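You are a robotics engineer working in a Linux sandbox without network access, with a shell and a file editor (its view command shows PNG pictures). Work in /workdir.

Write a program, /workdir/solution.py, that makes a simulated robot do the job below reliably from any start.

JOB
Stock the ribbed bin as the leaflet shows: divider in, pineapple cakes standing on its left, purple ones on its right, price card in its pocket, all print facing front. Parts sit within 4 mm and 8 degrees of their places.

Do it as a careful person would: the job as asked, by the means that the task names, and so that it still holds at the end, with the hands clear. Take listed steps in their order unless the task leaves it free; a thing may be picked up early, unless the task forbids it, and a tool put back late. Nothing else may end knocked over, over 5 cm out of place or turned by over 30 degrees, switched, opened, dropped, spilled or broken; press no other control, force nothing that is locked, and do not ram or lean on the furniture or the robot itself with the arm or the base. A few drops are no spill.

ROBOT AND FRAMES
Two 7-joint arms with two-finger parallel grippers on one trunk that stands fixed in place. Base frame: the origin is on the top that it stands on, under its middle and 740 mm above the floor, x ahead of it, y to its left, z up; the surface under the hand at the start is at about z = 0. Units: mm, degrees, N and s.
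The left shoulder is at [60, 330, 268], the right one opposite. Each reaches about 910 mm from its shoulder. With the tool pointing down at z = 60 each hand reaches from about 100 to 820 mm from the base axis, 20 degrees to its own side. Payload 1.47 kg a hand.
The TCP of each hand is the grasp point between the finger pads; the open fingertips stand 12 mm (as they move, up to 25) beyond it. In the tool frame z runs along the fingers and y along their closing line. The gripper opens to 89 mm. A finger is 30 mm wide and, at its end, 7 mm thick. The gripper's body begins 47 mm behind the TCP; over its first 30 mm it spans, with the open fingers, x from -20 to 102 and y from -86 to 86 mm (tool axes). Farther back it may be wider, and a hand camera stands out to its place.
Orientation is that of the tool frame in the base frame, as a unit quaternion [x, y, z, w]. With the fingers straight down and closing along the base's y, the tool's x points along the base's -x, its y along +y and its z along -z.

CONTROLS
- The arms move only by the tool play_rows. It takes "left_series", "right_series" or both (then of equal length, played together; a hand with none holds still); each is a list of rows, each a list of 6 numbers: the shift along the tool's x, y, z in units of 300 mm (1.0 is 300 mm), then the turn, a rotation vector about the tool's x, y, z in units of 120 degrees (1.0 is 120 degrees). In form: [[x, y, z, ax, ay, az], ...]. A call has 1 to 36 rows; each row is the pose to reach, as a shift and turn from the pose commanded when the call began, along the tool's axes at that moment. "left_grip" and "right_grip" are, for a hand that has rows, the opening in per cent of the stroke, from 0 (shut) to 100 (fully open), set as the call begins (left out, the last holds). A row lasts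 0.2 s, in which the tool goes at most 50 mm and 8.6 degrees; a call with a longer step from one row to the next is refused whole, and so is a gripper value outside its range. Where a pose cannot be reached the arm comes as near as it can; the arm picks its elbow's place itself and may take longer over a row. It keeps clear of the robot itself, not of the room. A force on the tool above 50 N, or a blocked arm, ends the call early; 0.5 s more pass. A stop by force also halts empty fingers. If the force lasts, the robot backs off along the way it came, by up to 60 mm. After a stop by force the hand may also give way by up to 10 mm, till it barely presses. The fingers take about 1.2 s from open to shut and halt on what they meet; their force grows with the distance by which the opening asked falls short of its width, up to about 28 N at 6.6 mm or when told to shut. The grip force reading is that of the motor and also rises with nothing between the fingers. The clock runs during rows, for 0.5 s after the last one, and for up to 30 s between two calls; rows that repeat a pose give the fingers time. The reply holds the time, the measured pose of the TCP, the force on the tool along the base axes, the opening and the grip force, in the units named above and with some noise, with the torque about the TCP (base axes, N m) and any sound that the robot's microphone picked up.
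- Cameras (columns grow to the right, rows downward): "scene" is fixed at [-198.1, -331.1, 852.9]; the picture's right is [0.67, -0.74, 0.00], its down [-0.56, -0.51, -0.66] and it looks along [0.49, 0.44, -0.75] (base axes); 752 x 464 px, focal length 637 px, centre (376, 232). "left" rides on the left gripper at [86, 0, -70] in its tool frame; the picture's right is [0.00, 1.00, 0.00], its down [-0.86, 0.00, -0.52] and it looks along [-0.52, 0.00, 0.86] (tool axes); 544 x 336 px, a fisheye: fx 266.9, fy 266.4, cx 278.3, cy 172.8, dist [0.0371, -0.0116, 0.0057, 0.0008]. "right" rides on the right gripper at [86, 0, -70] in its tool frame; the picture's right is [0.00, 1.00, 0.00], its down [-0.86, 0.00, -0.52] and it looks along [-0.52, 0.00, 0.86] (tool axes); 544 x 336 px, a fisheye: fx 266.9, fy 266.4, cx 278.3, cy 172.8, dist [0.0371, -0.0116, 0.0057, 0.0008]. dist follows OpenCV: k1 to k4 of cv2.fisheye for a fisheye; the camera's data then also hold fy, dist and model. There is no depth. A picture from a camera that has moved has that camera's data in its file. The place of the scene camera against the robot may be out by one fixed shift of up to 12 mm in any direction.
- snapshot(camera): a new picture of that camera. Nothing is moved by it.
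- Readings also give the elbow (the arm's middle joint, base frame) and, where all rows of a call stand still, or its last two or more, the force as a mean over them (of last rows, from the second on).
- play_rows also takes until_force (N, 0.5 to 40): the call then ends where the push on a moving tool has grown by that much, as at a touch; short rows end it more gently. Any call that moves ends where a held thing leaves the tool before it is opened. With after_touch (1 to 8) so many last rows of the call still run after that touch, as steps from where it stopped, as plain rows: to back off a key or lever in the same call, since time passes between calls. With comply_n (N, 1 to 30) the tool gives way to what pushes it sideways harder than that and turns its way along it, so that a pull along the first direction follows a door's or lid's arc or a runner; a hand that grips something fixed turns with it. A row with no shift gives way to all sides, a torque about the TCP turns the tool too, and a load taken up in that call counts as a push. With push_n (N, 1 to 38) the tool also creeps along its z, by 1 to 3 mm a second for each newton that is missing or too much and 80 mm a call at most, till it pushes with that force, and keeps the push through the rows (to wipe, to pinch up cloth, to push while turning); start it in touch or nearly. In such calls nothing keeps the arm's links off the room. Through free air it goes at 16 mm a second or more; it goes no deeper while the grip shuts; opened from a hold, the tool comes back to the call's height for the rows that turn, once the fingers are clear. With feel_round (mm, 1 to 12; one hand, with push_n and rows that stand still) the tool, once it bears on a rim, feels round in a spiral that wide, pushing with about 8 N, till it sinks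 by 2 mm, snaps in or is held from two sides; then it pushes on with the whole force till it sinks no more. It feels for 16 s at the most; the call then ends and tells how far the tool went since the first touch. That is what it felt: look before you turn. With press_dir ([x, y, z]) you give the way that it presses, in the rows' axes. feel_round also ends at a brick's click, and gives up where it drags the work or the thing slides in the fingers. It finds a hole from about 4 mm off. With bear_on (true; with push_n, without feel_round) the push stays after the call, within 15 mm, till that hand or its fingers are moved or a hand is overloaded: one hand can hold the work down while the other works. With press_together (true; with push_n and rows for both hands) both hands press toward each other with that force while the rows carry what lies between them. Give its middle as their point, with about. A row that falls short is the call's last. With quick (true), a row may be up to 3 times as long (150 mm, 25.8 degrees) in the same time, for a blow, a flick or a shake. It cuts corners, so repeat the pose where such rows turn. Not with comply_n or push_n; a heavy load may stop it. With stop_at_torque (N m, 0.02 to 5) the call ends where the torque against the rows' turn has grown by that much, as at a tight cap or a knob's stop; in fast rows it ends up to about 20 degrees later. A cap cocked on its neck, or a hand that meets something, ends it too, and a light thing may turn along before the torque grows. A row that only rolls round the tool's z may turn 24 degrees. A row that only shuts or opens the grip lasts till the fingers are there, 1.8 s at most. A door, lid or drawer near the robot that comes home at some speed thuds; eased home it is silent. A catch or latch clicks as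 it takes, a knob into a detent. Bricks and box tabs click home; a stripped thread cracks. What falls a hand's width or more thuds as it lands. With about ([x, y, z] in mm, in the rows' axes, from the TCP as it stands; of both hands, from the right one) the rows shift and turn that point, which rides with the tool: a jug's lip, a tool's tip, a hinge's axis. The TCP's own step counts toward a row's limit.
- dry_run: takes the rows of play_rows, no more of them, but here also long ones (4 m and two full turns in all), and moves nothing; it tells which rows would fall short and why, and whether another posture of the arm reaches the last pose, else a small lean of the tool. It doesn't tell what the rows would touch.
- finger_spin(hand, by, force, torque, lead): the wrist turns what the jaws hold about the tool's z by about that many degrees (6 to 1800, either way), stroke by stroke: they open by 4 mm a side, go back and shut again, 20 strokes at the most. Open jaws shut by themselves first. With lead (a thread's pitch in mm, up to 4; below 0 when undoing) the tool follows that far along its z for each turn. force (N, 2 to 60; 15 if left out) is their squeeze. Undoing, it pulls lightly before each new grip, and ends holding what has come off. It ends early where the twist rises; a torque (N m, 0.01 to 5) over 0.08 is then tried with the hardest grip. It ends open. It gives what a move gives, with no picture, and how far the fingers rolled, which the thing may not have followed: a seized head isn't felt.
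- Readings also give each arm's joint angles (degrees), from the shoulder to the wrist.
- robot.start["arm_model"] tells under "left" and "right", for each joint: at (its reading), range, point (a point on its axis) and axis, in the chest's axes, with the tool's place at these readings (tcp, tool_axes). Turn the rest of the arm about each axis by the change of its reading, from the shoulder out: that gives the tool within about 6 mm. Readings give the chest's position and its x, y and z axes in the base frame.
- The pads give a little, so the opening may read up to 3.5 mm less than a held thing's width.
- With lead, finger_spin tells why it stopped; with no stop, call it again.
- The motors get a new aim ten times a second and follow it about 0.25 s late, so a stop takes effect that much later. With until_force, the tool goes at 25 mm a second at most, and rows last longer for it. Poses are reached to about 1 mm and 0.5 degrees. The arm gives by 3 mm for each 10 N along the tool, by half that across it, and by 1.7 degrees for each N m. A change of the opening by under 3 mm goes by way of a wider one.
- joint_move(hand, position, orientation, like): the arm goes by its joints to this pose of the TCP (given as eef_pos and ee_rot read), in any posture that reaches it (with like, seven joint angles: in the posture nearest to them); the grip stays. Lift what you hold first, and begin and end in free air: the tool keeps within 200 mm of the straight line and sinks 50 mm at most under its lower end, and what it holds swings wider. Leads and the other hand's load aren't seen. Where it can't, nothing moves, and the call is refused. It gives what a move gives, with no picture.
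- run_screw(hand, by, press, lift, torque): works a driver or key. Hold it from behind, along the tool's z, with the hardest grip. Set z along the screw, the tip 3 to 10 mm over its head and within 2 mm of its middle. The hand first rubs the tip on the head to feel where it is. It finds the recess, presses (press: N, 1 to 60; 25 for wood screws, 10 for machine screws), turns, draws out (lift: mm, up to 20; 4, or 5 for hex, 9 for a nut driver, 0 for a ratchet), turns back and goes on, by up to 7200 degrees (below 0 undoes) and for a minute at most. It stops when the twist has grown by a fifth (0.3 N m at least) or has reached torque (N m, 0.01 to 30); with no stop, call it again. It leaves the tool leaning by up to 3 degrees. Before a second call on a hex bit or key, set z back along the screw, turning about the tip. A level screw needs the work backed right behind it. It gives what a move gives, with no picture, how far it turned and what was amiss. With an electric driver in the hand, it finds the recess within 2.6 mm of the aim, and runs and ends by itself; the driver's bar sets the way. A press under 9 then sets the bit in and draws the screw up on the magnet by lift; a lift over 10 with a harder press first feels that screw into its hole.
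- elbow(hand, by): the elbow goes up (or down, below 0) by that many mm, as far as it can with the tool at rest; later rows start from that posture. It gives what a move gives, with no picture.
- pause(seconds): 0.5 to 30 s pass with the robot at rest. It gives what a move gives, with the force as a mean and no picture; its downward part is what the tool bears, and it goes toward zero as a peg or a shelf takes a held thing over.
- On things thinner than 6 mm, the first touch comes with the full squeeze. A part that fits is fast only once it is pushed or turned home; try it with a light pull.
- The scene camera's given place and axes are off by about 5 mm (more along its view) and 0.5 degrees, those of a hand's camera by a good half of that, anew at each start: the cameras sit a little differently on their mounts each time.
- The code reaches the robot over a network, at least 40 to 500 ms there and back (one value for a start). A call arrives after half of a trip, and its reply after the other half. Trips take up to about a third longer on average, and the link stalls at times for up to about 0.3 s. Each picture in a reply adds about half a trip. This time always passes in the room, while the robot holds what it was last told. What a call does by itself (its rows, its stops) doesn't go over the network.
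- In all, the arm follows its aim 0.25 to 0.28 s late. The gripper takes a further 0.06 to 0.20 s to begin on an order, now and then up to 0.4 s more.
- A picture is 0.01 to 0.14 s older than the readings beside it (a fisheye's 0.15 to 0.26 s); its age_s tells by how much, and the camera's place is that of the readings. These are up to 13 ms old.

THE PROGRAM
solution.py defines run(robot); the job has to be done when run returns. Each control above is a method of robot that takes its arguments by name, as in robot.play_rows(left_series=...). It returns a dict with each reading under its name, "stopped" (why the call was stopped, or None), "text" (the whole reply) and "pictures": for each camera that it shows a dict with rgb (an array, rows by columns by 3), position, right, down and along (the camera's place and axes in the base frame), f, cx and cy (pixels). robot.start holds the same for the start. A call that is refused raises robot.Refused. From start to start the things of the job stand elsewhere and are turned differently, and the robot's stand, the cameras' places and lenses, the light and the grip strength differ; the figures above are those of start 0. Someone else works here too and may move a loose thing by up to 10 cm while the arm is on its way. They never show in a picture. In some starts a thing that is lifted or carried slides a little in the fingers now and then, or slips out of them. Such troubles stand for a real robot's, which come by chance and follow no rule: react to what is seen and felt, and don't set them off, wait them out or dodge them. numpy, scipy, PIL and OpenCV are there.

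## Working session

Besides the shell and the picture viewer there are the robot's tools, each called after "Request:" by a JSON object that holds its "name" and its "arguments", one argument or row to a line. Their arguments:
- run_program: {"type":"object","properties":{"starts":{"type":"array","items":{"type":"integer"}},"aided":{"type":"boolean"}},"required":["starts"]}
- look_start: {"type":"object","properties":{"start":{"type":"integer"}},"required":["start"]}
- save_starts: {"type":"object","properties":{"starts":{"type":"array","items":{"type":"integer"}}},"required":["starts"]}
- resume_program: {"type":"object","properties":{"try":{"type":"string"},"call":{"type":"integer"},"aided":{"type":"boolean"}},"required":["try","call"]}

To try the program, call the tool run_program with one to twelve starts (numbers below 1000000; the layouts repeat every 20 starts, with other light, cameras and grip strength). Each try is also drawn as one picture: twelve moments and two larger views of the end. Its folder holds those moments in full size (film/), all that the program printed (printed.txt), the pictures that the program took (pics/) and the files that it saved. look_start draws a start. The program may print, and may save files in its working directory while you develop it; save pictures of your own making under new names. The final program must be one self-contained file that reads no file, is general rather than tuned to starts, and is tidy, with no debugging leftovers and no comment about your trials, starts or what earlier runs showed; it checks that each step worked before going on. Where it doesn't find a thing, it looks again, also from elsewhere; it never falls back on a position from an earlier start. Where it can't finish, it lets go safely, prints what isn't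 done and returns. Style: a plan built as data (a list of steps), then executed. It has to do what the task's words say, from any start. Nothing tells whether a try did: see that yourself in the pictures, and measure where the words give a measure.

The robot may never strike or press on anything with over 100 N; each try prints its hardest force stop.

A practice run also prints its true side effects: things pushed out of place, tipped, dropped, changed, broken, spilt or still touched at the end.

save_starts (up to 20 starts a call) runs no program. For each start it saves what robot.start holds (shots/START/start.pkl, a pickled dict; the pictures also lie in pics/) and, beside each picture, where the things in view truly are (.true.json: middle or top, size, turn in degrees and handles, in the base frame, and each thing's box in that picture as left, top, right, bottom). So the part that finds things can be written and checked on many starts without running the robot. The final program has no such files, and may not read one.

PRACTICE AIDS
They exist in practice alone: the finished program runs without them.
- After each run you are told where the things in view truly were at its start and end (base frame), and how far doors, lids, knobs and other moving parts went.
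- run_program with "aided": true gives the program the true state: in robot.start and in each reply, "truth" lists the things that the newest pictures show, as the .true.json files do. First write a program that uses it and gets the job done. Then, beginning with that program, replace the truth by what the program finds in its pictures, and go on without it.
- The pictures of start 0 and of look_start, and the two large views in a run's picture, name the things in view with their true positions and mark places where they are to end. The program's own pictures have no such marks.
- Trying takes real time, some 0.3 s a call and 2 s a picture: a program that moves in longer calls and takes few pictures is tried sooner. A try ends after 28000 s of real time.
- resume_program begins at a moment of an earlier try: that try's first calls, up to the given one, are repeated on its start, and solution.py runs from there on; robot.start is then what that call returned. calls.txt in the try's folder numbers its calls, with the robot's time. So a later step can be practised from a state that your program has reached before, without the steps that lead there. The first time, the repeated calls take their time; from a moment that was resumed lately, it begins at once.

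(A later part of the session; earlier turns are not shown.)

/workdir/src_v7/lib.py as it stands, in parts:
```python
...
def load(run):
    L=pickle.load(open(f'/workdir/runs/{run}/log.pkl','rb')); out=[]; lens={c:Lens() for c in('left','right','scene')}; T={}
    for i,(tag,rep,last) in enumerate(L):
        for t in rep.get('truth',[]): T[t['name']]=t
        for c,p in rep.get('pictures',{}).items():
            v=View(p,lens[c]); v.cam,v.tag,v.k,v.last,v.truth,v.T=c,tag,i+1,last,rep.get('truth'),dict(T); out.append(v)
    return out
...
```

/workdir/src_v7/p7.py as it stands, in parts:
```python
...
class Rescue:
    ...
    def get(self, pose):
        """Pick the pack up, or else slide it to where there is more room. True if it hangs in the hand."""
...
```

```bash
cd /workdir; python - <<'E'
import pickle, numpy as np
log = pickle.load(open('runs/044_start2030/log.pkl','rb'))
for n,(name,tag,kw,r) in enumerate(log):
    if 210<=n<=237 or n>=283:
        if name=='dry_run': print(n,tag,r['text'])
        elif name=='joint_move':
            print(n,tag,kw['hand'],np.round(kw['position']),np.round(kw['like']), r.get('refused') or r[kw['hand']+'_joint angles'], r.get(kw['hand']+'_elbow'))
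E
cat runs/043_start2037/calls.txt | sed -n 25,140p | tr '\n' ';'
```

```text
213 hover.travel left [188. 356. 185.] [ -51.  -25.    0.  140.    0.   65. -139.] [-44.8, -59.9, -5.6, 168.1, 16.1, 93.4, -136.5] [-107.7, 175.2, 458.1]
216 pick.can_reach left hand would fall short: row 1 (row 1: the arm would meet the robot's body; short by 45.0 mm and 0.0 degrees; no clear posture reaches the last pose from here; it does with the tool turned by [-15.0, -1.0, 0.0] degrees about the base axes)
217 hover.travel left [188. 355. 185.] [ 37. -25.   0. 140.   0.  65. 129.] it found no way there; nothing moved None
218 hover.travel.can_reach left hand would fall short: row 1, 2, 3, 4, 5, 6 (row 1: the arm would meet the robot's body; short by 0.0 mm and 11.0 degrees; another posture of the arm reaches the last pose)
219 hover.travel left [188. 355. 185.] [ -36.  -25.    0.  140.    0.   65. -123.] [-38.6, -75.6, 2.4, 171.2, 14.5, 93.2, -126.6] [-149.8, 162.0, 391.9]
222 pick.can_reach left hand would fall short: row 1 (row 1: the arm would meet the robot's body; short by 49.0 mm and 0.0 degrees; no clear posture reaches the last pose from here; it does with the tool turned by [-11.0, 10.0, -3.0] degrees about the base axes)
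223 hover.travel left [188. 355. 185.] [-11. -25.   0. 140.   0.  65. -99.] [-9.2, -84.3, -1.5, 173.4, -1.3, 91.1, -97.0] [-223.9, 287.7, 348.1]
226 pick.can_reach left hand would fall short: row 1 (row 1: the arm would meet the robot's body; short by 101.0 mm and 0.0 degrees; no clear posture reaches the last pose from here; it does with the tool turned by [-11.0, 10.0, 0.0] degrees about the base axes)
227 hover.travel left [188. 355. 185.] [ 17. -25.   0. 140.   0.  65. 109.] it found no way there; nothing moved None
228 hover.travel.can_reach left hand would fall short: row 3, 4, 5, 6 (row 3: the arm would meet the robot's body; short by 0.0 mm and 10.0 degrees; another posture of the arm reaches the last pose)
229 hover.travel left [188. 355. 185.] [-11. -25.   0. 140.   0.  65.  81.] [-12.6, -84.3, 0.9, 173.5, 1.0, 90.8, 79.7] [-222.1, 269.2, 349.8]
232 pick.can_reach left hand would fall short: row 1 (row 1: the arm would meet the robot's body; short by 99.0 mm and 0.0 degrees; no clear posture reaches the last pose from here; it does with the tool turned by [-1.0, 15.0, 0.0] degrees about the base axes)
234 hover.use.travel left [310. 560. 270.] [-43. -25.   0. 140.   0.  65.  -3.] [-42.4, -26.6, -0.1, 135.3, -0.1, 71.5, -2.4] [-4.0, 275.7, 554.3]
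235 hover.travel right [188. 355. 185.] [ 81. -25.   0. 140.   0.  65. 169.] it found no way there; nothing moved None
236 hover.travel.can_reach right hand would fall short: row 5, 6 (row 5: the arm is stretched; short by 34.0 mm and 2.0 degrees; no clear posture reaches the last pose from here)
237 hover.travel right [ 284. -146.  185.] [ 39. -25.   0. 140.   0.  65. -50.] [48.9, -34.2, -8.9, 154.7, -5.7, 59.3, -45.6] [-11.0, -429.7, 541.4]
284 hover.use.travel right [ 370. -450.  270.] [-21. -25.   0. 140.   0.  65.  -1.] [-20.2, -28.3, -0.7, 136.6, -0.3, 71.8, -1.0] [-27.6, -295.6, 548.5]
285 hover.travel left [188. 355. 185.] [ -50.  -25.    0.  140.    0.   65. -138.] [-44.5, -60.2, -5.6, 168.2, 16.2, 93.4, -136.4] [-104.8, 172.5, 457.0]
288 pick.can_reach left hand would fall short: row 1 (row 1: the arm would meet the robot's body; short by 42.0 mm and 0.0 degrees; no clear posture reaches the last pose from here; it does with the tool turned by [-15.0, -1.0, 0.0] degrees about the base axes)
289 hover.travel left [188. 356. 185.] [ -51.  -25.    0.  140.    0.   65. -139.] [-44.6, -59.9, -5.8, 168.1, 16.0, 93.3, -136.5] [-103.6, 173.9, 460.5]
292 pick.can_reach left hand would fall short: row 1 (row 1: the arm would meet the robot's body; short by 22.0 mm and 0.0 degrees; no clear posture reaches the last pose from here; it does with the tool turned by [-15.0, -1.0, 0.0] degrees about the base axes)
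293 hover.travel left [188. 356. 185.] [ -51.  -25.    0.  140.    0.   65. -139.] [-44.6, -59.9, -5.8, 168.1, 16.0, 93.3, -136.5] [-103.6, 173.9, 460.5]
296 pick.can_reach left hand would fall short: row 1 (row 1: the arm would meet the robot's body; short by 42.0 mm and 0.0 degrees; no clear posture reaches the last pose from here; it does with the tool turned by [-15.0, -1.0, 0.0] degrees about the base axes)
299 withdraw.travel left [310. 560. 270.] [-43. -25.   0. 140.   0.  65.  -3.] [-42.9, -26.9, 0.3, 135.6, 0.0, 71.2, -2.6] [-3.1, 271.9, 552.2]
25 42.6 s play_rows;26 42.8 s snapshot;27 45.8 s joint_move;28 46.9 s play_rows;29 47.0 s snapshot;30 49.1 s joint_move;31 50.9 s play_rows;32 51.0 s snapshot;33 53.5 s play_rows;34 55.4 s joint_move;35 57.0 s joint_move;36 58.0 s play_rows;37 58.1 s snapshot;38 59.7 s joint_move;39 60.7 s play_rows;40 60.8 s snapshot;41 64.6 s joint_move;42 65.6 s play_rows;43 65.8 s snapshot;44 70.9 s joint_move;45 71.9 s play_rows;46 72.1 s snapshot;47 75.3 s joint_move;48 77.1 s play_rows;49 77.2 s snapshot;50 78.7 s joint_move;51 79.7 s play_rows;52 79.9 s snapshot;53 82.7 s joint_move;54 84.7 s play_rows;55 84.8 s snapshot;56 85.1 s dry_run;57 85.2 s dry_run;58 87.3 s play_rows;59 89.5 s play_rows;60 91.4 s play_rows;61 94.0 s play_rows;62 96.5 s joint_move;63 98.3 s play_rows;64 98.4 s snapshot;65 100.2 s play_rows;66 102.9 s play_rows;67 105.4 s play_rows;68 107.4 s play_rows;69 109.5 s joint_move;70 110.5 s play_rows;71 110.7 s snapshot;72 112.2 s play_rows;73 118.0 s play_rows;74 119.5 s play_rows;75 122.0 s play_rows;76 124.3 s joint_move;77 126.3 s play_rows;78 126.5 s snapshot;79 127.9 s joint_move;80 129.0 s play_rows;81 129.1 s snapshot;82 131.1 s play_rows;83 133.9 s joint_move;84 135.0 s play_rows;85 135.1 s snapshot;86 137.9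 s joint_move;87 138.9 s play_rows;88 139.1 s snapshot;89 140.8 s joint_move;90 141.8 s play_rows;91 142.0 s snapshot;92 143.7 s play_rows;93 148.9 s joint_move;94 151.0 s play_rows;95 151.1 s snapshot;96 151.3 s dry_run;97 151.5 s dry_run;98 153.5 s play_rows;99 155.8 s play_rows;100 157.2 s play_rows;101 159.3 s play_rows;102 160.7 s play_rows;103 166.5 s joint_move;104 168.7 s play_rows;105 168.8 s snapshot;106 171.1 s joint_move;107 172.1 s play_rows;108 172.2 s snapshot;109 175.1 s joint_move;110 177.9 s play_rows;111 178.1 s snapshot;112 178.3 s dry_run;113 178.4 s dry_run;114 180.5 s play_rows;115 182.8 s play_rows;116 184.2 s play_rows;117 186.9 s play_rows;118 188.8 s joint_move;119 189.9 s play_rows;120 190.0 s snapshot;121 191.8 s play_rows;122 194.5 s play_rows;123 199.0 s play_rows;124 200.3 s play_rows;125 202.7 s play_rows;126 205.1 s joint_move;127 207.4 s play_rows;128 207.5 s snapshot;129 209.1 s joint_move;130 210.1 s play_rows;131 210.2 s snapshot;132 212.0 s play_rows;133 213.5 s play_rows;134 216.0 s joint_move;135 218.7 s joint_move;136 221.3 s play_rows;137 221.4 s snapshot;138 221.7 s dry_run;139 221.8 s dry_run;140 223.9 s play_rows;
```

```bash
cd /workdir; for d in 021_start410 022_start410 023_start510 024_start410 035_start710; do echo == $d; grep -E "pick purple \[18|can_reach|REFUSED|Stopped" runs/$d/printed.txt | cut -c1-300; done; ls runs/041_start810 runs/041_start810/pics | head -30; grep -c dry_run runs/041_start810/calls.txt; awk '{print $4}' runs/041_start810/calls.txt | tr '\n' ' ' | sed 's/play_rows/p/g;s/snapshot/S/g;s/joint_move/J/g;s/dry_run/D/g'
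```

```text
== 021_start410
   #94 g.take.travel REFUSED it found no way there; nothing moved
   #98 g.take.can_reach right hand would fall short: row 1, 2 (row 1: joint 2, 4 at its end (1 is at the shoulder); short by 93.0 mm and 0.0 degrees; another posture of the arm reaches the last pose)
   #99 g.take.travel REFUSED it found no way there; nothing moved
   #102 g.take.can_reach right hand would fall short: row 1, 2 (row 1: joint 2, 4 at its end (1 is at the shoulder); short by 98.0 mm and 0.0 degrees; another posture of the arm reaches the last pose)
   #103 g.take.travel REFUSED it found no way there; nothing moved
   #106 g.take.can_reach right hand would fall short: row 1, 2 (row 1: joint 2, 4 at its end (1 is at the shoulder); short by 94.0 mm and 0.0 degrees; another posture of the arm reaches the last pose)
   #107 g.take.travel REFUSED it found no way there; nothing moved
   #110 g.take.can_reach right hand would fall short: row 1, 2 (row 1: joint 2, 4 at its end (1 is at the shoulder); short by 98.0 mm and 0.0 degrees; another posture of the arm reaches the last pose)
   #111 g.take.travel REFUSED it found no way there; nothing moved
   #115 g.take.can_reach right hand would fall short: row 1, 2 (row 1: joint 2, 4 at its end (1 is at the shoulder); short by 97.0 mm and 0.0 degrees; another posture of the arm reaches the last pose)
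   #116 g.take.travel REFUSED it found no way there; nothing moved
   #119 g.take.can_reach right hand would fall short: row 1, 2 (row 1: joint 2, 4 at its end (1 is at the shoulder); short by 96.0 mm and 0.0 degrees; another posture of the arm reaches the last pose)
   #150 g.take.travel REFUSED it found no way there; nothing moved
   #154 g.take.can_reach right hand would fall short: row 1, 2 (row 1: the arm would meet the robot's body; short by 114.0 mm and 0.0 degrees; another posture of the arm reaches the last pose)
   #173 g.take.travel REFUSED it found no way there; nothing moved
   #177 g.take.can_reach right hand would fall short: row 1, 2 (row 1: the arm would meet the robot's body; short by 112.0 mm and 0.0 degrees; another posture of the arm reaches the last pose)
   #201 g.take.can_reach right hand would fall short: row 1 (row 1: the arm would meet the robot's body; short by 20.0 mm and 0.0 degrees; another posture of the arm reaches the last pose)
   #203 g.take.can_reach right hand would fall short: row 1, 2 (row 1: joint 2, 4 at its end (1 is at the shoulder); short by 24.0 mm and 0.0 degrees; another posture of the arm reaches the last pose)
   #205 g.take.can_reach right hand would fall short: row 1 (row 1: the arm would meet the robot's body; short by 20.0 mm and 0.0 degrees; another posture of the arm reaches the last pose)
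   #207 g.take.can_reach right hand would fall short: row 1, 2 (row 1: joint 2, 4 at its end (1 is at the shoulder); short by 24.0 mm and 0.0 degrees; another posture of the arm reaches the last pose)
   #231 g.take.can_reach right hand would fall short: row 1 (row 1: the arm would meet the robot's body; short by 12.0 mm and 0.0 degrees; another posture of the arm reaches the last pose)
   #233 g.take.can_reach right hand would fall short: row 1 (row 1: the arm would meet the robot's body; short by 12.0 mm and 0.0 degrees; another posture of the arm reaches the last pose)
   #253 g.take.can_reach right hand would fall short: row 1, 2 (row 1: joint 2, 4 at its end (1 is at the shoulder); short by 20.0 mm and 0.0 degrees; another posture of the arm reaches the last pose)
   #255 g.take.can_reach right hand would fall short: row 1 (row 1: joint 2, 4 at its end (1 is at the shoulder); short by 10.0 mm and 1.0 degrees; another posture of the arm reaches the last pose)
   #257 g.take.can_reach right hand would fall short: row 1 (row 1: the arm would meet the robot's body; short by 12.0 mm and 0.0 degrees; another posture of the arm reaches the last pose)
   #259 g.take.can_reach right hand would fall short: row 1, 2 (row 1: joint 2, 4 at its end (1 is at the shoulder); short by 20.0 mm and 0.0 degrees; another posture of the arm reaches the last pose)
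Stopped: the fallen pineapple cake cannot be stood up. Not done: pineapple cake in slot 5 from the front; pineapple cake in slot 4 from the front; pineapple cake in slot 3 from the front; pineapple cake in slot 2 from the front; pineapple cake in slot 1 from the front; purple cake in slot 5 from the
== 022_start410
   #179 g.pick.can_reach right hand would fall short: row 1 (row 1: the arm would meet the robot's body; short by 161.0 mm and 88.0 degrees; another posture of the arm reaches the last pose)
   #238 find.look_round.look_from.travel REFUSED it found no way there; nothing moved
   #239 find.look_round.look_from.travel.can_reach left hand would fall short: row 6 (row 6: joint 2, 4 at its end (1 is at the shoulder); short by 5.0 mm and 1.0 degrees; another posture of the arm reaches the last pose)
   #295 g.pick.can_reach right hand would fall short: row 1 (row 1: the arm would meet the robot's body; short by 166.0 mm and 95.0 degrees; another posture of the arm reaches the last pose)
   #356 get.<genexpr>.g.slide.approach.can_reach right hand would fall short: row 1, 2, 3, 4, 5, 6, 7 (row 1: joint 2, 7 at its end (1 is at the shoulder); short by 2.0 mm and 7.0 degrees; another posture of the arm reaches the last pose)
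Stopped: the fallen purple cake cannot be stood up. Not done: purple cake in slot 4 from the front; purple cake in slot 3 from the front; purple cake in slot 2 from the front; purple cake in slot 1 from the front; price card in its pocket
== 023_start510
    pick purple [189.0, 355.4, 45.0, 2.2] left 90 30 -> False gap 88.3 t=400
   #218 g.pick.travel REFUSED it found no way there; nothing moved
    pick purple [189.0, 355.4, 45.0, 2.1] left 90 30 -> False gap 88.6 t=421
   #234 g.pick.travel REFUSED it found no way there; nothing moved
    pick purple [189.2, 355.2, 45.0, 2.2] left 90 30 -> True gap 30.0 t=442
== 024_start410
Stopped: the fallen pineapple cake is out of reach. Not done: pineapple cake in slot 5 from the front; pineapple cake in slot 4 from the front; pineapple cake in slot 3 from the front; pineapple cake in slot 2 from the front; pineapple cake in slot 1 from the front; purple cake in slot 5 from the fr
== 035_start710
    pick purple [189.4, 355.0, 45.0, 2.0] left 90 30 -> True gap 29.8 t=335
runs/041_start810:
calls.txt
film
film.png
pics
printed.txt
solution.py

runs/041_start810/pics:
000_left.json
000_left.png
000_right.json
000_right.png
000_scene.json
000_scene.png
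014_right.json
014_right.png
018_right.json
018_right.png
021_right.json
021_right.png
025_right.json
025_right.png
029_right.json
029_right.png
033_right.json
033_right.png
036_right.json
036_right.png
043_left.json
26
p J J p J J p J J p S J p S J p S J p S J p S J p S J p S p J J p S J p S J p S J p S J p S J p S J p S D D p p p p J p S p p p p p J p S J p S p p J J p S D D p p p p J p S p p p p p S J p S D D p p p p J p S p p p p p S p J J p S D D p p p p J p S p p p p p S J p S D D p p p p J p S p p p p p S J p S D D p p p p p p p J p S p p p p p S p J J p S D D p p p p J p S p p p p p S p J J p S D D p p p J p S J p S p J p S D D p p p p J p S p p p p p S J p S D D p p p p p p p J p S p p p p p S p J J p S D D p p p p J p S p p p p p S J p S D D p p p p J p S p p p p p S J p S D D p p p p J p S p p p p J p S J p S p p J p 
```

```bash
cd /workdir; python - <<'E'
import pickle, numpy as np, glob
for d in sorted(glob.glob('runs/0*_start*0')):
    s=int(d.split('start')[1])
    if s%20!=10: continue
    try: log = pickle.load(open(d+'/log.pkl','rb'))
    except Exception as e: print(d,'no log'); continue
    print(d, log[0][3]['chest position'])
    for n,e in enumerate(log):
        r=e[3]
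        if 'left_eef_pos' in r and np.linalg.norm(np.array(r['left_eef_pos'][:2])-[188,355])<15:
            print('  ',n,e[0],e[1],r['left_eef_pos'],r['left_ee_rot'],r['left_joint angles'],r['left_elbow'])
E
```

```text
runs/021_start410 [0.2, 0.0, 268.1]
runs/022_start410 [0.2, 0.0, 268.1]
runs/023_start510 [-0.0, 0.1, 267.9]
   204 joint_move g.pick.travel [188.6, 355.4, 185.2] [0.696, -0.67, 0.186, 0.178] [-44.5, -60.1, -5.6, 168.1, 16.2, 93.3, -136.3] [-108.7, 176.4, 459.6]
   205 play_rows g.pick.look.move [188.7, 355.4, 185.2] [0.696, -0.67, 0.185, 0.179] [-44.4, -60.0, -5.5, 168.1, 16.2, 93.2, -136.3] [-106.8, 180.0, 462.1]
   209 play_rows g.pick.move [189.2, 354.3, 121.2] [0.695, -0.671, 0.185, 0.18] [-44.0, -54.9, -5.3, 176.7, 16.9, 80.1, -140.3] [-94.5, 189.8, 477.6]
   210 play_rows g.pick.move [189.4, 354.6, 121.7] [0.696, -0.67, 0.185, 0.18] [-44.0, -54.9, -5.3, 176.6, 16.8, 80.2, -140.3] [-94.5, 189.8, 477.6]
   211 play_rows g.pick.rise.move [187.4, 355.5, 186.0] [0.696, -0.67, 0.185, 0.18] [-44.6, -60.3, -5.6, 168.0, 16.0, 93.6, -136.3] [-106.9, 171.4, 458.7]
   220 play_rows g.pick.travel.move [189.5, 356.0, 185.0] [0.695, -0.671, 0.185, 0.179] [-46.2, -59.5, -3.7, 167.9, 17.2, 93.5, -137.8] [-99.0, 171.2, 462.5]
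   221 play_rows g.pick.look.move [189.5, 356.0, 185.0] [0.695, -0.671, 0.185, 0.179] [-46.2, -59.5, -3.7, 167.9, 17.2, 93.5, -137.8] [-99.0, 171.2, 462.5]
   225 play_rows g.pick.move [187.0, 354.6, 126.6] [0.695, -0.671, 0.185, 0.179] [-46.2, -56.0, -3.4, 176.1, 17.6, 82.3, -141.5] [-87.6, 177.2, 473.3]
   226 play_rows g.pick.move [187.1, 354.7, 126.7] [0.695, -0.671, 0.185, 0.179] [-46.2, -56.0, -3.4, 176.1, 17.6, 82.3, -141.5] [-87.6, 177.2, 473.3]
   227 play_rows g.pick.rise.move [187.7, 355.0, 184.7] [0.694, -0.672, 0.185, 0.179] [-46.4, -60.2, -3.7, 168.2, 17.1, 93.9, -137.9] [-97.6, 167.6, 457.2]
   236 play_rows g.pick.travel.move [188.4, 355.5, 184.6] [0.695, -0.67, 0.187, 0.181] [-45.8, -59.4, -4.4, 168.0, 16.9, 93.5, -137.6] [-99.1, 173.6, 462.9]
   237 play_rows g.pick.look.move [188.4, 355.7, 184.9] [0.695, -0.67, 0.187, 0.181] [-45.8, -59.3, -4.5, 167.9, 16.8, 93.6, -137.6] [-101.8, 173.7, 461.8]
   241 play_rows g.pick.move [189.8, 354.5, 122.0] [0.695, -0.67, 0.188, 0.182] [-45.1, -54.0, -4.0, 176.3, 17.8, 80.4, -141.4] [-86.9, 187.2, 482.7]
   242 play_rows g.pick.move [189.0, 355.7, 85.3] [0.696, -0.67, 0.185, 0.18] [6.3, -115.6, -88.2, 173.6, -58.8, 111.5, -75.3] [-200.1, 412.9, 141.6]
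   243 play_rows g.pick.move [189.4, 355.0, 89.2] [0.696, -0.67, 0.185, 0.18] [6.9, -114.1, -86.3, 173.7, -57.1, 110.0, -75.3] [-202.4, 414.0, 151.9]
   244 play_rows g.pick.grip.move [189.3, 354.9, 89.2] [0.696, -0.671, 0.187, 0.176] [6.1, -114.4, -86.4, 174.1, -57.2, 110.1, -75.9] [-201.1, 409.2, 149.4]
   245 play_rows g.pick.move [189.6, 355.1, 81.1] [0.696, -0.671, 0.187, 0.177] [4.3, -107.6, -87.0, 175.0, -57.7, 104.6, -80.0] [-214.8, 404.8, 183.0]
   246 play_rows g.pick.grip.move [189.6, 355.1, 81.2] [0.696, -0.671, 0.187, 0.177] [4.3, -107.7, -87.0, 175.0, -57.7, 104.6, -80.1] [-214.8, 404.8, 183.0]
   247 play_rows place.rise.move [189.3, 355.7, 203.1] [0.696, -0.67, 0.187, 0.179] [18.5, -98.1, -51.3, 164.2, -23.8, 101.4, -74.4] [-207.5, 462.6, 259.9]
runs/024_start410 [0.2, 0.0, 268.1]
runs/035_start710 [0.2, -0.1, 268.3]
   213 joint_move hover.travel [189.2, 355.1, 185.2] [0.695, -0.67, 0.187, 0.18] [-44.3, -59.8, -5.6, 168.0, 16.3, 93.2, -136.3] [-106.4, 174.2, 458.3]
   214 play_rows hover.look.move [189.4, 355.2, 185.3] [0.696, -0.67, 0.186, 0.18] [-44.2, -59.7, -5.5, 168.0, 16.3, 93.1, -136.2] [-105.3, 176.2, 460.1]
   218 play_rows pick.move [189.4, 354.3, 120.9] [0.696, -0.67, 0.186, 0.181] [-43.8, -54.3, -5.5, 176.5, 16.8, 79.9, -140.3] [-92.9, 189.4, 482.7]
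   219 play_rows pick.move [189.6, 354.4, 81.5] [0.696, -0.67, 0.186, 0.181] [1.3, -85.9, -77.8, 176.9, -47.4, 87.1, -91.3] [-227.9, 385.4, 299.7]
   220 play_rows pick.grip.move [189.5, 354.4, 81.6] [0.696, -0.67, 0.186, 0.181] [1.3, -86.0, -77.7, 176.9, -47.4, 87.1, -91.3] [-227.9, 385.4, 299.7]
   221 play_rows place.bring.rise.move [189.4, 354.8, 202.8] [0.696, -0.67, 0.186, 0.181] [13.9, -92.4, -49.3, 164.8, -20.4, 98.6, -80.1] [-216.2, 441.4, 289.5]
runs/040_start1010 [-0.0, -0.0, 268.0]
runs/041_start810 no log
runs/043_start2030 no log
runs/044_start2030 [-0.1, -0.0, 268.0]
   213 joint_move hover.travel [187.7, 356.0, 185.4] [0.696, -0.669, 0.187, 0.181] [-44.8, -59.9, -5.6, 168.1, 16.1, 93.4, -136.5] [-107.7, 175.2, 458.1]
   214 play_rows hover.look.move [187.9, 356.1, 185.5] [0.697, -0.669, 0.186, 0.18] [-44.7, -59.8, -5.5, 168.0, 16.1, 93.4, -136.4] [-103.6, 173.4, 461.3]
   219 joint_move hover.travel [187.8, 354.5, 185.1] [0.712, -0.69, 0.096, 0.09] [-38.6, -75.6, 2.4, 171.2, 14.5, 93.2, -126.6] [-149.8, 162.0, 391.9]
   220 play_rows hover.look.move [187.9, 354.5, 185.2] [0.713, -0.689, 0.096, 0.091] [-38.6, -75.4, 2.2, 171.2, 14.5, 93.2, -126.7] [-149.9, 159.1, 392.7]
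   223 joint_move hover.travel [188.0, 354.7, 185.2] [0.722, -0.692, 0.001, 0.002] [-9.2, -84.3, -1.5, 173.4, -1.3, 91.1, -97.0] [-223.9, 287.7, 348.1]
   224 play_rows hover.look.move [188.0, 354.6, 185.3] [0.722, -0.692, 0.001, 0.002] [-9.3, -84.3, -1.4, 173.4, -1.2, 91.1, -97.1] [-221.4, 285.6, 348.1]
   229 joint_move hover.travel [188.4, 355.5, 184.8] [0.693, 0.721, -0.001, 0.001] [-12.6, -84.3, 0.9, 173.5, 1.0, 90.8, 79.7] [-222.1, 269.2, 349.8]
   230 play_rows hover.look.move [188.4, 355.5, 184.8] [0.694, 0.72, -0.001, 0.001] [-12.6, -84.3, 0.9, 173.5, 1.0, 90.8, 79.6] [-222.1, 269.2, 349.8]
   233 play_rows hover.use.rise.move [188.4, 355.5, 184.8] [0.694, 0.72, -0.001, 0.001] [-12.6, -84.3, 0.9, 173.5, 1.0, 90.8, 79.6] [-222.1, 269.2, 349.8]
   285 joint_move hover.travel [188.3, 354.8, 184.8] [0.696, -0.67, 0.186, 0.179] [-44.5, -60.2, -5.6, 168.2, 16.2, 93.4, -136.4] [-104.8, 172.5, 457.0]
   286 play_rows hover.look.move [188.4, 355.0, 185.0] [0.696, -0.669, 0.187, 0.179] [-44.5, -60.1, -5.6, 168.2, 16.2, 93.4, -136.3] [-104.8, 172.5, 457.0]
   289 joint_move hover.travel [188.1, 356.4, 185.2] [0.696, -0.669, 0.187, 0.18] [-44.6, -59.9, -5.8, 168.1, 16.0, 93.3, -136.5] [-103.6, 173.9, 460.5]
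   290 play_rows hover.look.move [188.0, 356.4, 185.1] [0.697, -0.669, 0.187, 0.179] [-44.6, -59.9, -5.8, 168.1, 16.0, 93.3, -136.5] [-103.6, 173.9, 460.5]
   293 joint_move hover.travel [188.0, 356.4, 185.1] [0.697, -0.669, 0.187, 0.179] [-44.6, -59.9, -5.8, 168.1, 16.0, 93.3, -136.5] [-103.6, 173.9, 460.5]
   294 play_rows hover.look.move [188.0, 356.4, 185.1] [0.697, -0.669, 0.187, 0.179] [-44.6, -59.9, -5.8, 168.1, 16.0, 93.3, -136.5] [-103.6, 173.9, 460.5]
   297 play_rows withdraw.rise.move [188.0, 356.4, 185.1] [0.697, -0.669, 0.187, 0.179] [-44.6, -59.9, -5.8, 168.1, 16.0, 93.3, -136.5] [-103.6, 173.9, 460.5]
   298 play_rows withdraw.rise.move [188.0, 356.4, 185.1] [0.697, -0.669, 0.187, 0.179] [-44.6, -59.9, -5.8, 168.1, 16.0, 93.3, -136.5] [-103.6, 173.9, 460.5]
```

```bash
cd /workdir; python - <<'E'
import pickle, numpy as np, json, glob, os
for s in range(20):
    fs = glob.glob(f'shots/{s}/pics/*scene*.true.json') or glob.glob(f'shots/{s}/**/*scene*.true.json', recursive=True)
    if not fs: print(s,'none'); continue
    t=json.load(open(fs[0]))
    t = t if isinstance(t,list) else t.get('things',t)
    out=[]
    for o in t:
        if any(k in o['name'] for k in ('tray','ribbed','leaflet')):
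            m=o.get('middle') or o.get('top'); out.append('%s %s %s'%(o['name'].split()[0][:5], np.round(m[:2]).astype(int).tolist(), round(o.get('turn',o.get('turned',0)))))
    print(s, sorted(out))
st=pickle.load(open('shots/0/start.pkl','rb'))
m=st['arm_model']['left']
for k,v in m.items(): print(k, v)
E
```

```text
Traceback (most recent call last):
  File "<stdin>", line 10, in <module>
TypeError: 'NoneType' object is not subscriptable
```

```bash
cd /workdir; ls shots | head -5; ls shots/0 shots/0/pics; head -c 700 shots/0/pics/000_scene.true.json; echo; cat src/evt.py
```

```text
0
1
10
1000
1001
shots/0:
pics
start.pkl

shots/0/pics:
000_left.json
000_left.png
000_left.true.json
000_right.json
000_right.png
000_right.true.json
000_scene.json
000_scene.png
000_scene.true.json
{"time_s": 0.0, "things": [{"name": "ribbed cake bin", "centre": [260.0, 111.0, 53.0], "size": [220.0, 271.0, 105.0], "yaw": -99.0, "tilt": 0, "foot_top_z": [0.0, 105.0], "box": [258, 161, 476, 365]}, {"name": "bin divider", "centre": [285.0, 426.0, 52.0], "size": [3.0, 252.0, 88.0], "yaw": -90.0, "tilt": 0, "foot_top_z": [8.0, 96.0], "box": [186, 110, 299, 213]}, {"name": "sleeved price card", "centre": [285.0, -245.0, 37.0], "size": [90.0, 2.0, 54.0], "yaw": -180.0, "tilt": 2, "foot_top_z": [10.0, 64.0]}, {"name": "purple yam cake pack", "centre": [197.0, 325.0, 45.0], "size": [96.0, 74.0, 30.0], "yaw": -90.0, "tilt": 90, "foot_top_z": [8.0, 82.0], "box": [224, 188, 268, 243]}, {"name": "p
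"""Offsets from a pasted 'truly, at the end' text on stdin."""
import re,sys,numpy as np
for line in sys.stdin:
    T=[(n.strip(' ;:'),np.array([float(x),float(y),float(z)]),float(a)) for n,x,y,z,a in re.findall(r'([a-z ]+) middle \[(-?[\d.]+), (-?[\d.]+), (-?[\d.]+)\], turned (-?[\d.]+)',line)]
    if not T: continue
    _,c,a=next(t for t in T if 'ribbed' in t[0]); r=np.radians(a+90); R=np.array([[np.cos(r),-np.sin(r)],[np.sin(r),np.cos(r)]]); o=c[:2]+R@[8.5,0]
    print([ (n[:4],*np.round(R.T@(p[:2]-o)).astype(int).tolist(),p[2],b-a) for n,p,b in T if 'tray' not in n and 'leaf' not in n])
```

```bash
cd /workdir; python - <<'E'
import pickle, numpy as np, json, glob, os
for s in range(20):
    t=json.load(open(f'shots/{s}/pics/000_scene.true.json'))['things']
    out=[]
    for o in t:
        if any(k in o['name'] for k in ('tray','ribbed','leaflet')):
            m=o.get('centre'); out.append('%s %s %s'%(o['name'].split()[0][:5], np.round(m[:2]).astype(int).tolist(), round(o['yaw'])))
    print(s, sorted(out))
st=pickle.load(open('shots/0/start.pkl','rb'))
m=st['arm_model']['left']
for k,v in m.items(): print(k, v)
E
```

```text
0 ['blue [285, -180] -90', 'cake [526, 90] -90', 'ribbe [260, 111] -99']
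1 ['blue [385, -130] -90', 'brown [379, 438] -93', 'cake [626, 140] -90', 'ribbe [356, 127] -95']
2 ['blue [385, -280] -90', 'brown [377, 251] -90', 'cake [626, -10] -90', 'ribbe [359, 5] -84']
3 ['blue [335, -130] -90', 'brown [335, 410] -90', 'cake [582, 125] -90', 'ribbe [317, 119] -94']
4 ['blue [375, -129] -91', 'brown [374, 427] -87', 'cake [626, 140] -90', 'ribbe [351, 138] -99']
5 ['blue [335, -130] -90', 'brown [335, 410] -90', 'cake [582, 154] -91', 'ribbe [284, 152] -101']
6 ['blue [378, -125] -92', 'brown [377, 420] -90', 'cake [634, 130] -89', 'ribbe [347, 150] -82']
7 ['blue [385, -180] -90', 'brown [385, 360] -90', 'cake [631, 101] -91', 'ribbe [333, 115] -99']
8 ['blue [385, -80] -90', 'brown [374, 463] -86', 'cake [626, 190] -90', 'ribbe [331, 164] -95']
9 ['blue [335, -80] -90', 'brown [325, 462] -89', 'cake [576, 190] -90', 'ribbe [294, 181] -77']
10 ['blue [285, -180] -90', 'brown [276, 393] -88', 'cake [530, 79] -91', 'ribbe [262, 82] -82']
11 ['blue [285, -230] -90', 'brown [285, 310] -90', 'cake [526, 40] -90', 'ribbe [230, 38] -76']
12 ['blue [335, -180] -90', 'brown [335, 360] -90', 'cake [576, 90] -90', 'ribbe [314, 105] -87']
13 ['blue [385, -280] -90', 'brown [380, 252] -92', 'cake [626, -10] -90', 'ribbe [359, -42] -86']
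14 ['blue [285, -130] -90', 'cake [530, 118] -89', 'ribbe [258, 164] -95']
15 ['blue [335, -80] -90', 'brown [335, 460] -90', 'cake [576, 190] -90', 'ribbe [279, 190] -102']
16 ['blue [385, -130] -90', 'brown [381, 420] -92', 'cake [626, 140] -90', 'ribbe [359, 145] -95']
17 ['blue [385, -80] -90', 'brown [385, 460] -90', 'cake [632, 170] -91', 'ribbe [363, 202] -99']
18 ['blue [385, -130] -90', 'brown [380, 421] -92', 'cake [626, 140] -90', 'ribbe [338, 152] 108']
19 ['blue [335, -280] -90', 'brown [332, 291] -90', 'cake [576, -10] -90', 'ribbe [300, 2] -75']
at [-91.64, -17.18, 25.49, 117.67, 7.46, 78.03, 111.29]
range [[-175.0, 175.0], [-116.0, 118.0], [-175.0, 175.0], [-3.0, 181.0], [-175.0, 175.0], [-95.0, 178.0], [-175.0, 175.0]]
point [[60.0, 330.0, 0.0], [60.0, 330.0, 0.0], [62.5, 243.5, 280.0], [83.8, 289.4, 294.0], [220.6, 612.8, 298.1], [220.6, 612.8, 298.1], [248.2, 683.6, 201.0]]
axis [[0.0, 0.0, -1.0], [-0.9996, -0.0286, 0.0], [-0.0085, 0.2953, -0.9554], [-0.9141, 0.3851, 0.1271], [-0.3552, -0.9115, 0.2075], [-0.9318, 0.3631, 0.0001], [0.0001, 0.0001, 1.0]]
slides [False, False, False, False, False, False, False]
tcp [248.1, 683.6, 51.2]
tool_axes [[-1.0, 0.0001, 0.0001], [0.0001, 1.0, -0.0001], [-0.0001, -0.0001, -1.0]]
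```

```bash
cd /workdir; python - <<'E'
import pickle, numpy as np, glob, re
from scipy.spatial.transform import Rotation as R
rows=[]
for d in sorted(glob.glob('runs/0*_start*')):
    run=int(d[5:8]); s=int(d.split('start')[1])
    if run<30 or s%20 not in (0,10,11,14,19,5,9,15): continue
    try: log = pickle.load(open(d+'/log.pkl','rb'))
    except Exception as e: continue
    for n,e in enumerate(log):
        r=e[3]
        if e[0]=='play_rows' and (e[1].endswith('grip.move')) and ('pick' in e[1] or 'lower' in e[1]):
            h='left' if 'left_series' in e[2] else 'right'
            a=np.array(r[h+'_joint angles']); p=np.array(r[h+'_eef_pos']); z=R.from_quat(r[h+'_ee_rot']).as_matrix()[:,2]
            w=p-250*z-np.array([60,330*(1 if h=='left' else -1),268])
            if a[3]>170 or abs(a[2])>30: print(d[5:],n,e[1][:12],h,p.round(),z.round(2),a.round(), np.round(r[h+'_elbow']), 'w',np.linalg.norm(w).round(), np.linalg.norm(w[:2]).round())
E
```

```text
031_start651 51 pick.grip.mo left [286. 375.  79.] [ 0.  0. -1.] [-11. -35.  -0. 175.  -0.  40. -11.] [-65. 308. 537.] w 238.0 230.0
031_start651 76 pick.grip.mo right [ 263. -295.   65.] [-0. -0. -1.] [  9. -40.   1. 180.   1.  40.   9.] [ -87. -356.  523.] w 212.0 206.0
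031_start651 95 pick.grip.mo right [ 264. -295.   66.] [ 0. -0. -1.] [  9. -40.   1. 180.   1.  40.   9.] [ -84. -355.  526.] w 212.0 206.0
031_start655 145 _place.place left [153. 193.  97.] [ 0.06  0.29 -0.96] [ 59. -44.  11. 174.  -3.  63. 145.] [-36. 464. 517.] w 233.0 223.0
032_start700 51 pick.grip.mo left [287. 426.  79.] [ 0.  0. -1.] [-18. -30.  -7. 172.  -5.  38. -19.] [-42. 302. 546.] w 254.0 246.0
032_start700 120 pick.grip.mo left [241. 326.  78.] [-0.   -0.26 -0.97] [ 32. -87. -73. 177. -60.  81. -62.] [-159.  528.  298.] w 199.0 192.0
032_start700 127 place.lower. left [281. 164.  74.] [-0.04 -0.26 -0.97] [ 32. -24.  -1. 171.  27.  30. -91.] [  3. 367. 557.] w 256.0 252.0
032_start700 145 place.lower. left [238. 171.  70.] [-0.  0. -1.] [ 42. -30.  -0. 174.  -0.  36. -57.] [-14. 398. 550.] w 244.0 239.0
032_start700 156 pick.grip.mo left [284. 326.  76.] [ 0.  0. -1.] [ -1. -36.   3. 176.   2.  40.  90.] [-69. 324. 538.] w 231.0 224.0
032_start700 163 place.lower. left [194. 178.  71.] [ 0.  0. -1.] [ 48. -43.   0. 180.   0.  42. -50.] [-46. 449. 516.] w 209.0 202.0
032_start700 174 pick.grip.mo left [197. 326.  80.] [ 0.    0.5  -0.87] [ 47. -49. -11. 181. -32.  72. 148.] [-59. 477. 499.] w 190.0 188.0
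032_start700 248 pick.grip.mo right [ 198. -143.   75.] [-0.  0. -1.] [ 47. -34.   9. 175.   9.  39. 138.] [ -28. -412.  540.] w 239.0 232.0
032_start700 288 pick.grip.mo right [ 263. -246.   64.] [ 0.  0. -1.] [  39.  -36.  -25.  177.  -23.   39. -143.] [ -33. -430.  534.] w 224.0 220.0
032_start700 297 place.lower. right [134. 110.  92.] [-0.01 -0.   -1.  ] [-30. -24. 108. 131.  33.  47. 155.] [ -33. -218.  528.] w 453.0 447.0
032_start705 142 place.lower. left [264. 213.  71.] [-0.  0. -1.] [ 31. -31.  -1. 174.  -1.  37. -70.] [-35. 385. 546.] w 242.0 236.0
032_start705 153 pick.grip.mo left [290. 376.  74.] [ 0.  0. -1.] [  -9.  -33.   -3.  175.   -2.   38. -100.] [-51. 313. 545.] w 241.0 235.0
032_start705 160 place.lower. left [221. 221.  74.] [ 0. -0. -1.] [ 49. -50. -24. 181. -24.  48. -52.] [-51. 490. 494.] w 202.0 194.0
032_start705 285 pick.grip.mo left [246. 376.  74.] [-0. -0. -1.] [  5. -52. -30. 181. -30.  51. -85.] [-141.  372.  484.] w 200.0 192.0
032_start705 310 place.lower. left [200. 115.  71.] [ 0. -0. -1.] [ 56. -25.   1. 171.   1.  34. -45.] [ 15. 392. 551.] w 262.0 256.0
032_start705 330 place.lower. left [156. 156.  99.] [-0.01  0.02 -1.  ] [ 62. -49.  -1. 178.  -1.  53. -38.] [-27. 495. 498.] w 221.0 205.0
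032_start709 131 pick.grip.mo left [281. 425.  75.] [-0. -0. -1.] [ -20.  -31.   -4.  173.   -4.   38. -109.] [-40. 295. 547.] w 248.0 241.0
032_start709 138 place.lower. left [294. 236.  71.] [-0.  0. -1.] [ 22. -26.  -0. 171.  -0.  35. -55.] [-15. 361. 554.] w 259.0 253.0
032_start709 156 place.lower. left [252. 228.  71.] [ 0. -0. -1.] [ 28. -38.  -0. 178.  -0.  40. -49.] [-61. 396. 533.] w 223.0 217.0
032_start709 174 place.lower. left [208. 218.  73.] [ 0. -0. -1.] [ 85. -88. -68. 178. -68.  89.   6.] [ 86. 625. 297.] w 193.0 185.0
032_start709 207 pick.grip.mo left [238. 425.  74.] [-0.    0.01 -1.  ] [ -26.  -45.   -3.  181.   -4.   44. -114.] [-95. 259. 512.] w 209.0 201.0
035_start710 56 pick.grip.mo left [274. 460.  78.] [-0. -0. -1.] [-21. -29. -13. 171. -11.  38. -22.] [-39. 307. 548.] w 257.0 250.0
035_start710 103 pick.grip.mo right [ 240. -146.   76.] [-0.  0. -1.] [ 52. -26.  -8. 170.  -6.  36. -40.] [  17. -399.  555.] w 264.0 257.0
035_start710 141 pick.grip.mo left [233. 357.  78.] [ 0.01 -0.26 -0.97] [ -28.  -49.    5.  181.   22.   56. -126.] [-102.  240.  500.] w 201.0 194.0
035_start710 148 place.lower. left [224. 133.  73.] [ 0.04 -0.26 -0.97] [ 49. -35.  -1. 181.  20.  23. -52.] [-23. 428. 537.] w 209.0 204.0
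035_start710 160 pick.grip.mo left [277. 358.  91.] [-0. -0. -1.] [ -9. -42.   2. 176.   2.  46.  84.] [-93. 306. 523.] w 231.0 219.0
035_start710 162 pick.grip.mo left [277. 357.  76.] [-0. -0. -1.] [ -9. -38.   2. 177.   2.  41.  84.] [-79. 306. 533.] w 227.0 219.0
035_start710 169 place.lower. left [180. 128.  72.] [-0. -0. -1.] [ 58. -32.   2. 175.   2.  37. -24.] [  1. 422. 544.] w 241.0 235.0
035_start710 182 pick.grip.mo right [ 196. -146.   75.] [ 0.  0. -1.] [ 53. -35.   1. 176.   1.  39. -37.] [ -15. -429.  539.] w 235.0 228.0
035_start710 220 pick.grip.mo left [190. 354.  82.] [ 0.02 -0.5  -0.87] [  1. -86. -78. 177. -47.  87. -91.] [-228.  385.  300.] w 198.0 195.0
035_start710 276 pick.grip.mo right [ 263. -245.   64.] [-0.   -0.01 -1.  ] [ 22. -34.   2. 178.   1.  37.  22.] [ -54. -373.  540.] w 226.0 221.0
035_start711 56 pick.grip.mo left [286. 376.  77.] [ 0.  0. -1.] [-11. -35.  -0. 175.  -0.  40. -11.] [-63. 308. 541.] w 237.0 230.0
035_start711 99 pick.grip.mo left [242. 275.  91.] [-0. -0. -1.] [ 28. -55. -18. 181. -18.  55. -62.] [-118.  443.  476.] w 203.0 190.0
035_start711 101 pick.grip.mo left [242. 275.  74.] [-0. -0. -1.] [ 38. -54. -34. 181. -34.  53. -52.] [-90. 480. 475.] w 198.0 190.0
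035_start711 119 pick.grip.mo left [284. 275.  75.] [ 0. -0. -1.] [ 11. -34.   3. 175.   3.  39. 102.] [-58. 351. 543.] w 238.0 231.0
035_start711 139 pick.grip.mo right [ 241. -196.   75.] [-0. -0. -1.] [ 38. -36.  -2. 176.  -2.  40. -52.] [ -38. -408.  538.] w 233.0 226.0
035_start711 177 pick.grip.mo left [198. 274.  81.] [-0.    0.5  -0.86] [ 42. -35.   8. 174. -16.  64. 149.] [-33. 408. 538.] w 230.0 228.0
035_start711 200 pick.grip.mo right [ 196. -195.   75.] [ 0.  0. -1.] [ 89. -76. -63. 177. -62.  77.  -3.] [ 103. -609.  360.] w 199.0 191.0
035_start711 276 pick.grip.mo right [ 263. -295.   65.] [ 0. -0. -1.] [ 10. -40.   1. 180.   0.  40.  10.] [ -86. -357.  525.] w 211.0 206.0
035_start714 117 pick.grip.mo left [285. 375.  75.] [ 0. -0. -1.] [-12. -35.   1. 176.   2.  39.  77.] [-60. 301. 539.] w 236.0 229.0
035_start714 124 place.lower. left [276. 217.  71.] [ 0.  0. -1.] [ 28. -29.  -1. 173.  -1.  36. -67.] [-22. 374. 549.] w 249.0 244.0
035_start714 135 pick.grip.mo left [242. 375.  75.] [-0. -0. -1.] [ 10. -57. -38. 181. -38.  56. -80.] [-156.  402.  463.] w 196.0 187.0
035_start714 142 place.lower. left [232. 220.  71.] [ 0.  0. -1.] [ 33. -42.  -0. 180.  -1.  42. -62.] [-74. 415. 521.] w 211.0 205.0
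035_start714 160 place.lower. left [188. 223.  74.] [ 0.03  0.26 -0.97] [ 47. -43.   7. 178.  -7.  55. 141.] [-49. 443. 522.] w 215.0 210.0
035_start714 229 pick.grip.mo left [198. 375.  81.] [-0.   -0.5  -0.87] [ -42.  -37.   -6.  176.   18.   65. -148.] [-48. 240. 534.] w 221.0 219.0
035_start714 236 place.lower. left [222. 113.  77.] [-0.05 -0.5  -0.87] [ 86. -73. -90. 176. -79.  44. -19.] [ 92. 611. 356.] w 199.0 198.0
035_start714 254 place.lower. left [179. 116.  71.] [-0. -0. -1.] [ 60. -29.   2. 173.   1.  36. -35.] [ 11. 412. 549.] w 250.0 244.0
035_start714 274 place.lower. left [130. 153.  93.] [-0. -0. -1.] [ 66. -54.   4. 181.   4.  54. -30.] [-27. 516. 482.] w 205.0 191.0
035_start715 117 pick.grip.mo left [291. 426.  75.] [-0.  0. -1.] [-36. -29.  17. 171.  13.  37.  58.] [ -9. 261. 547.] w 256.0 250.0
035_start715 124 place.lower. left [301. 241.  70.] [-0.  0. -1.] [ 18. -25.   3. 170.   2.  35.  96.] [-14. 352. 556.] w 263.0 258.0
035_start715 145 place.lower. left [258. 252.  71.] [-0.  0. -1.] [ 23. -39.  -2. 178.  -2.  40. -79.] [-73. 391. 530.] w 220.0 214.0
035_start715 163 place.lower. left [215. 258.  74.] [ 0.06  0.25 -0.97] [ 41. -48.  -2. 181. -18.  55. 130.] [-71. 451. 505.] w 201.0 195.0
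035_start715 214 pick.grip.mo left [247. 425.  75.] [ 0.  0. -1.] [ -25.  -41.   -4.  179.   -4.   42. -115.] [-83. 269. 523.] w 217.0 209.0
035_start715 267 place.lower. left [237. 144.  71.] [ 0.  0. -1.] [ 46. -25.   1. 171.   0.  35. -56.] [  3. 384. 553.] w 262.0 257.0
035_start715 285 place.lower. left [194. 152.  71.] [ 0.  0. -1.] [ 52. -36.   2. 177.   1.  39. -50.] [-19. 431. 536.] w 229.0 222.0
035_start715 303 place.lower. left [150. 195.  96.] [ 0.05  0.25 -0.97] [ 60. -47.   9. 176.  -3.  63. 145.] [-39. 480. 506.] w 223.0 212.0
035_start719 77 pick.grip.mo left [288. 257.  76.] [ 0.  0. -1.] [ 19. -31.  -1. 174.  -1.  38. -72.] [-39. 370. 546.] w 246.0 239.0
035_start719 152 pick.grip.mo right [ 290. -245.   91.] [ 0. -0. -1.] [ 30. -34. -12. 171. -10.  42. -62.] [ -38. -402.  541.] w 256.0 245.0
035_start719 154 pick.grip.mo right [ 291. -245.   75.] [ 0. -0. -1.] [ 30. -30. -12. 172. -11.  37. -62.] [ -19. -391.  548.] w 252.0 246.0
035_start719 192 pick.grip.mo left [244. 257.  75.] [-0. -0. -1.] [ 22. -46.  -1. 181.  -1.  45. -68.] [-98. 396. 507.] w 206.0 198.0
035_start719 230 pick.grip.mo right [ 247. -245.   76.] [ 0.  0. -1.] [ 22. -44.   4. 180.   4.  44. 112.] [ -92. -387.  519.] w 212.0 204.0
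035_start719 266 pick.grip.mo right [ 312. -345.   65.] [ 0.  0. -1.] [ 11. -26. -18. 172. -14.  34.   6.] [ -19. -362.  553.] w 256.0 251.0
044_start2030 62 pick.grip.mo left [273. 459.  78.] [ 0.  0. -1.] [-21. -30. -13. 172. -11.  38. -22.] [-34. 304. 547.] w 256.0 249.0
044_start2030 126 pick.grip.mo left [233. 356.  78.] [ 0.01 -0.25 -0.97] [ -28.  -50.    6.  181.   22.   56. -126.] [-106.  234.  499.] w 200.0 193.0
044_start2030 133 place.lower. left [266. 137.  74.] [ 0.04 -0.26 -0.97] [ 39. -26.   2. 174.  28.  23. -66.] [ -6. 381. 554.] w 240.0 235.0
044_start2030 144 pick.grip.mo left [277. 358.  75.] [-0. -0. -1.] [ -9. -38.   2. 177.   2.  41.  84.] [-78. 309. 532.] w 227.0 220.0
044_start2030 151 place.lower. left [223. 132.  78.] [ 0. -0. -1.] [ 52. -27.  -2. 170.  -1.  37. -31.] [  8. 400. 554.] w 263.0 256.0
044_start2030 169 place.lower. left [180. 126.  70.] [-0. -0. -1.] [ 58. -31.   2. 174.   2.  36. -24.] [  6. 419. 547.] w 243.0 237.0
044_start2030 182 pick.grip.mo right [ 197. -146.   75.] [-0. -0. -1.] [ 53. -34.   1. 175.   1.  39. -37.] [ -15. -426.  540.] w 237.0 230.0
```

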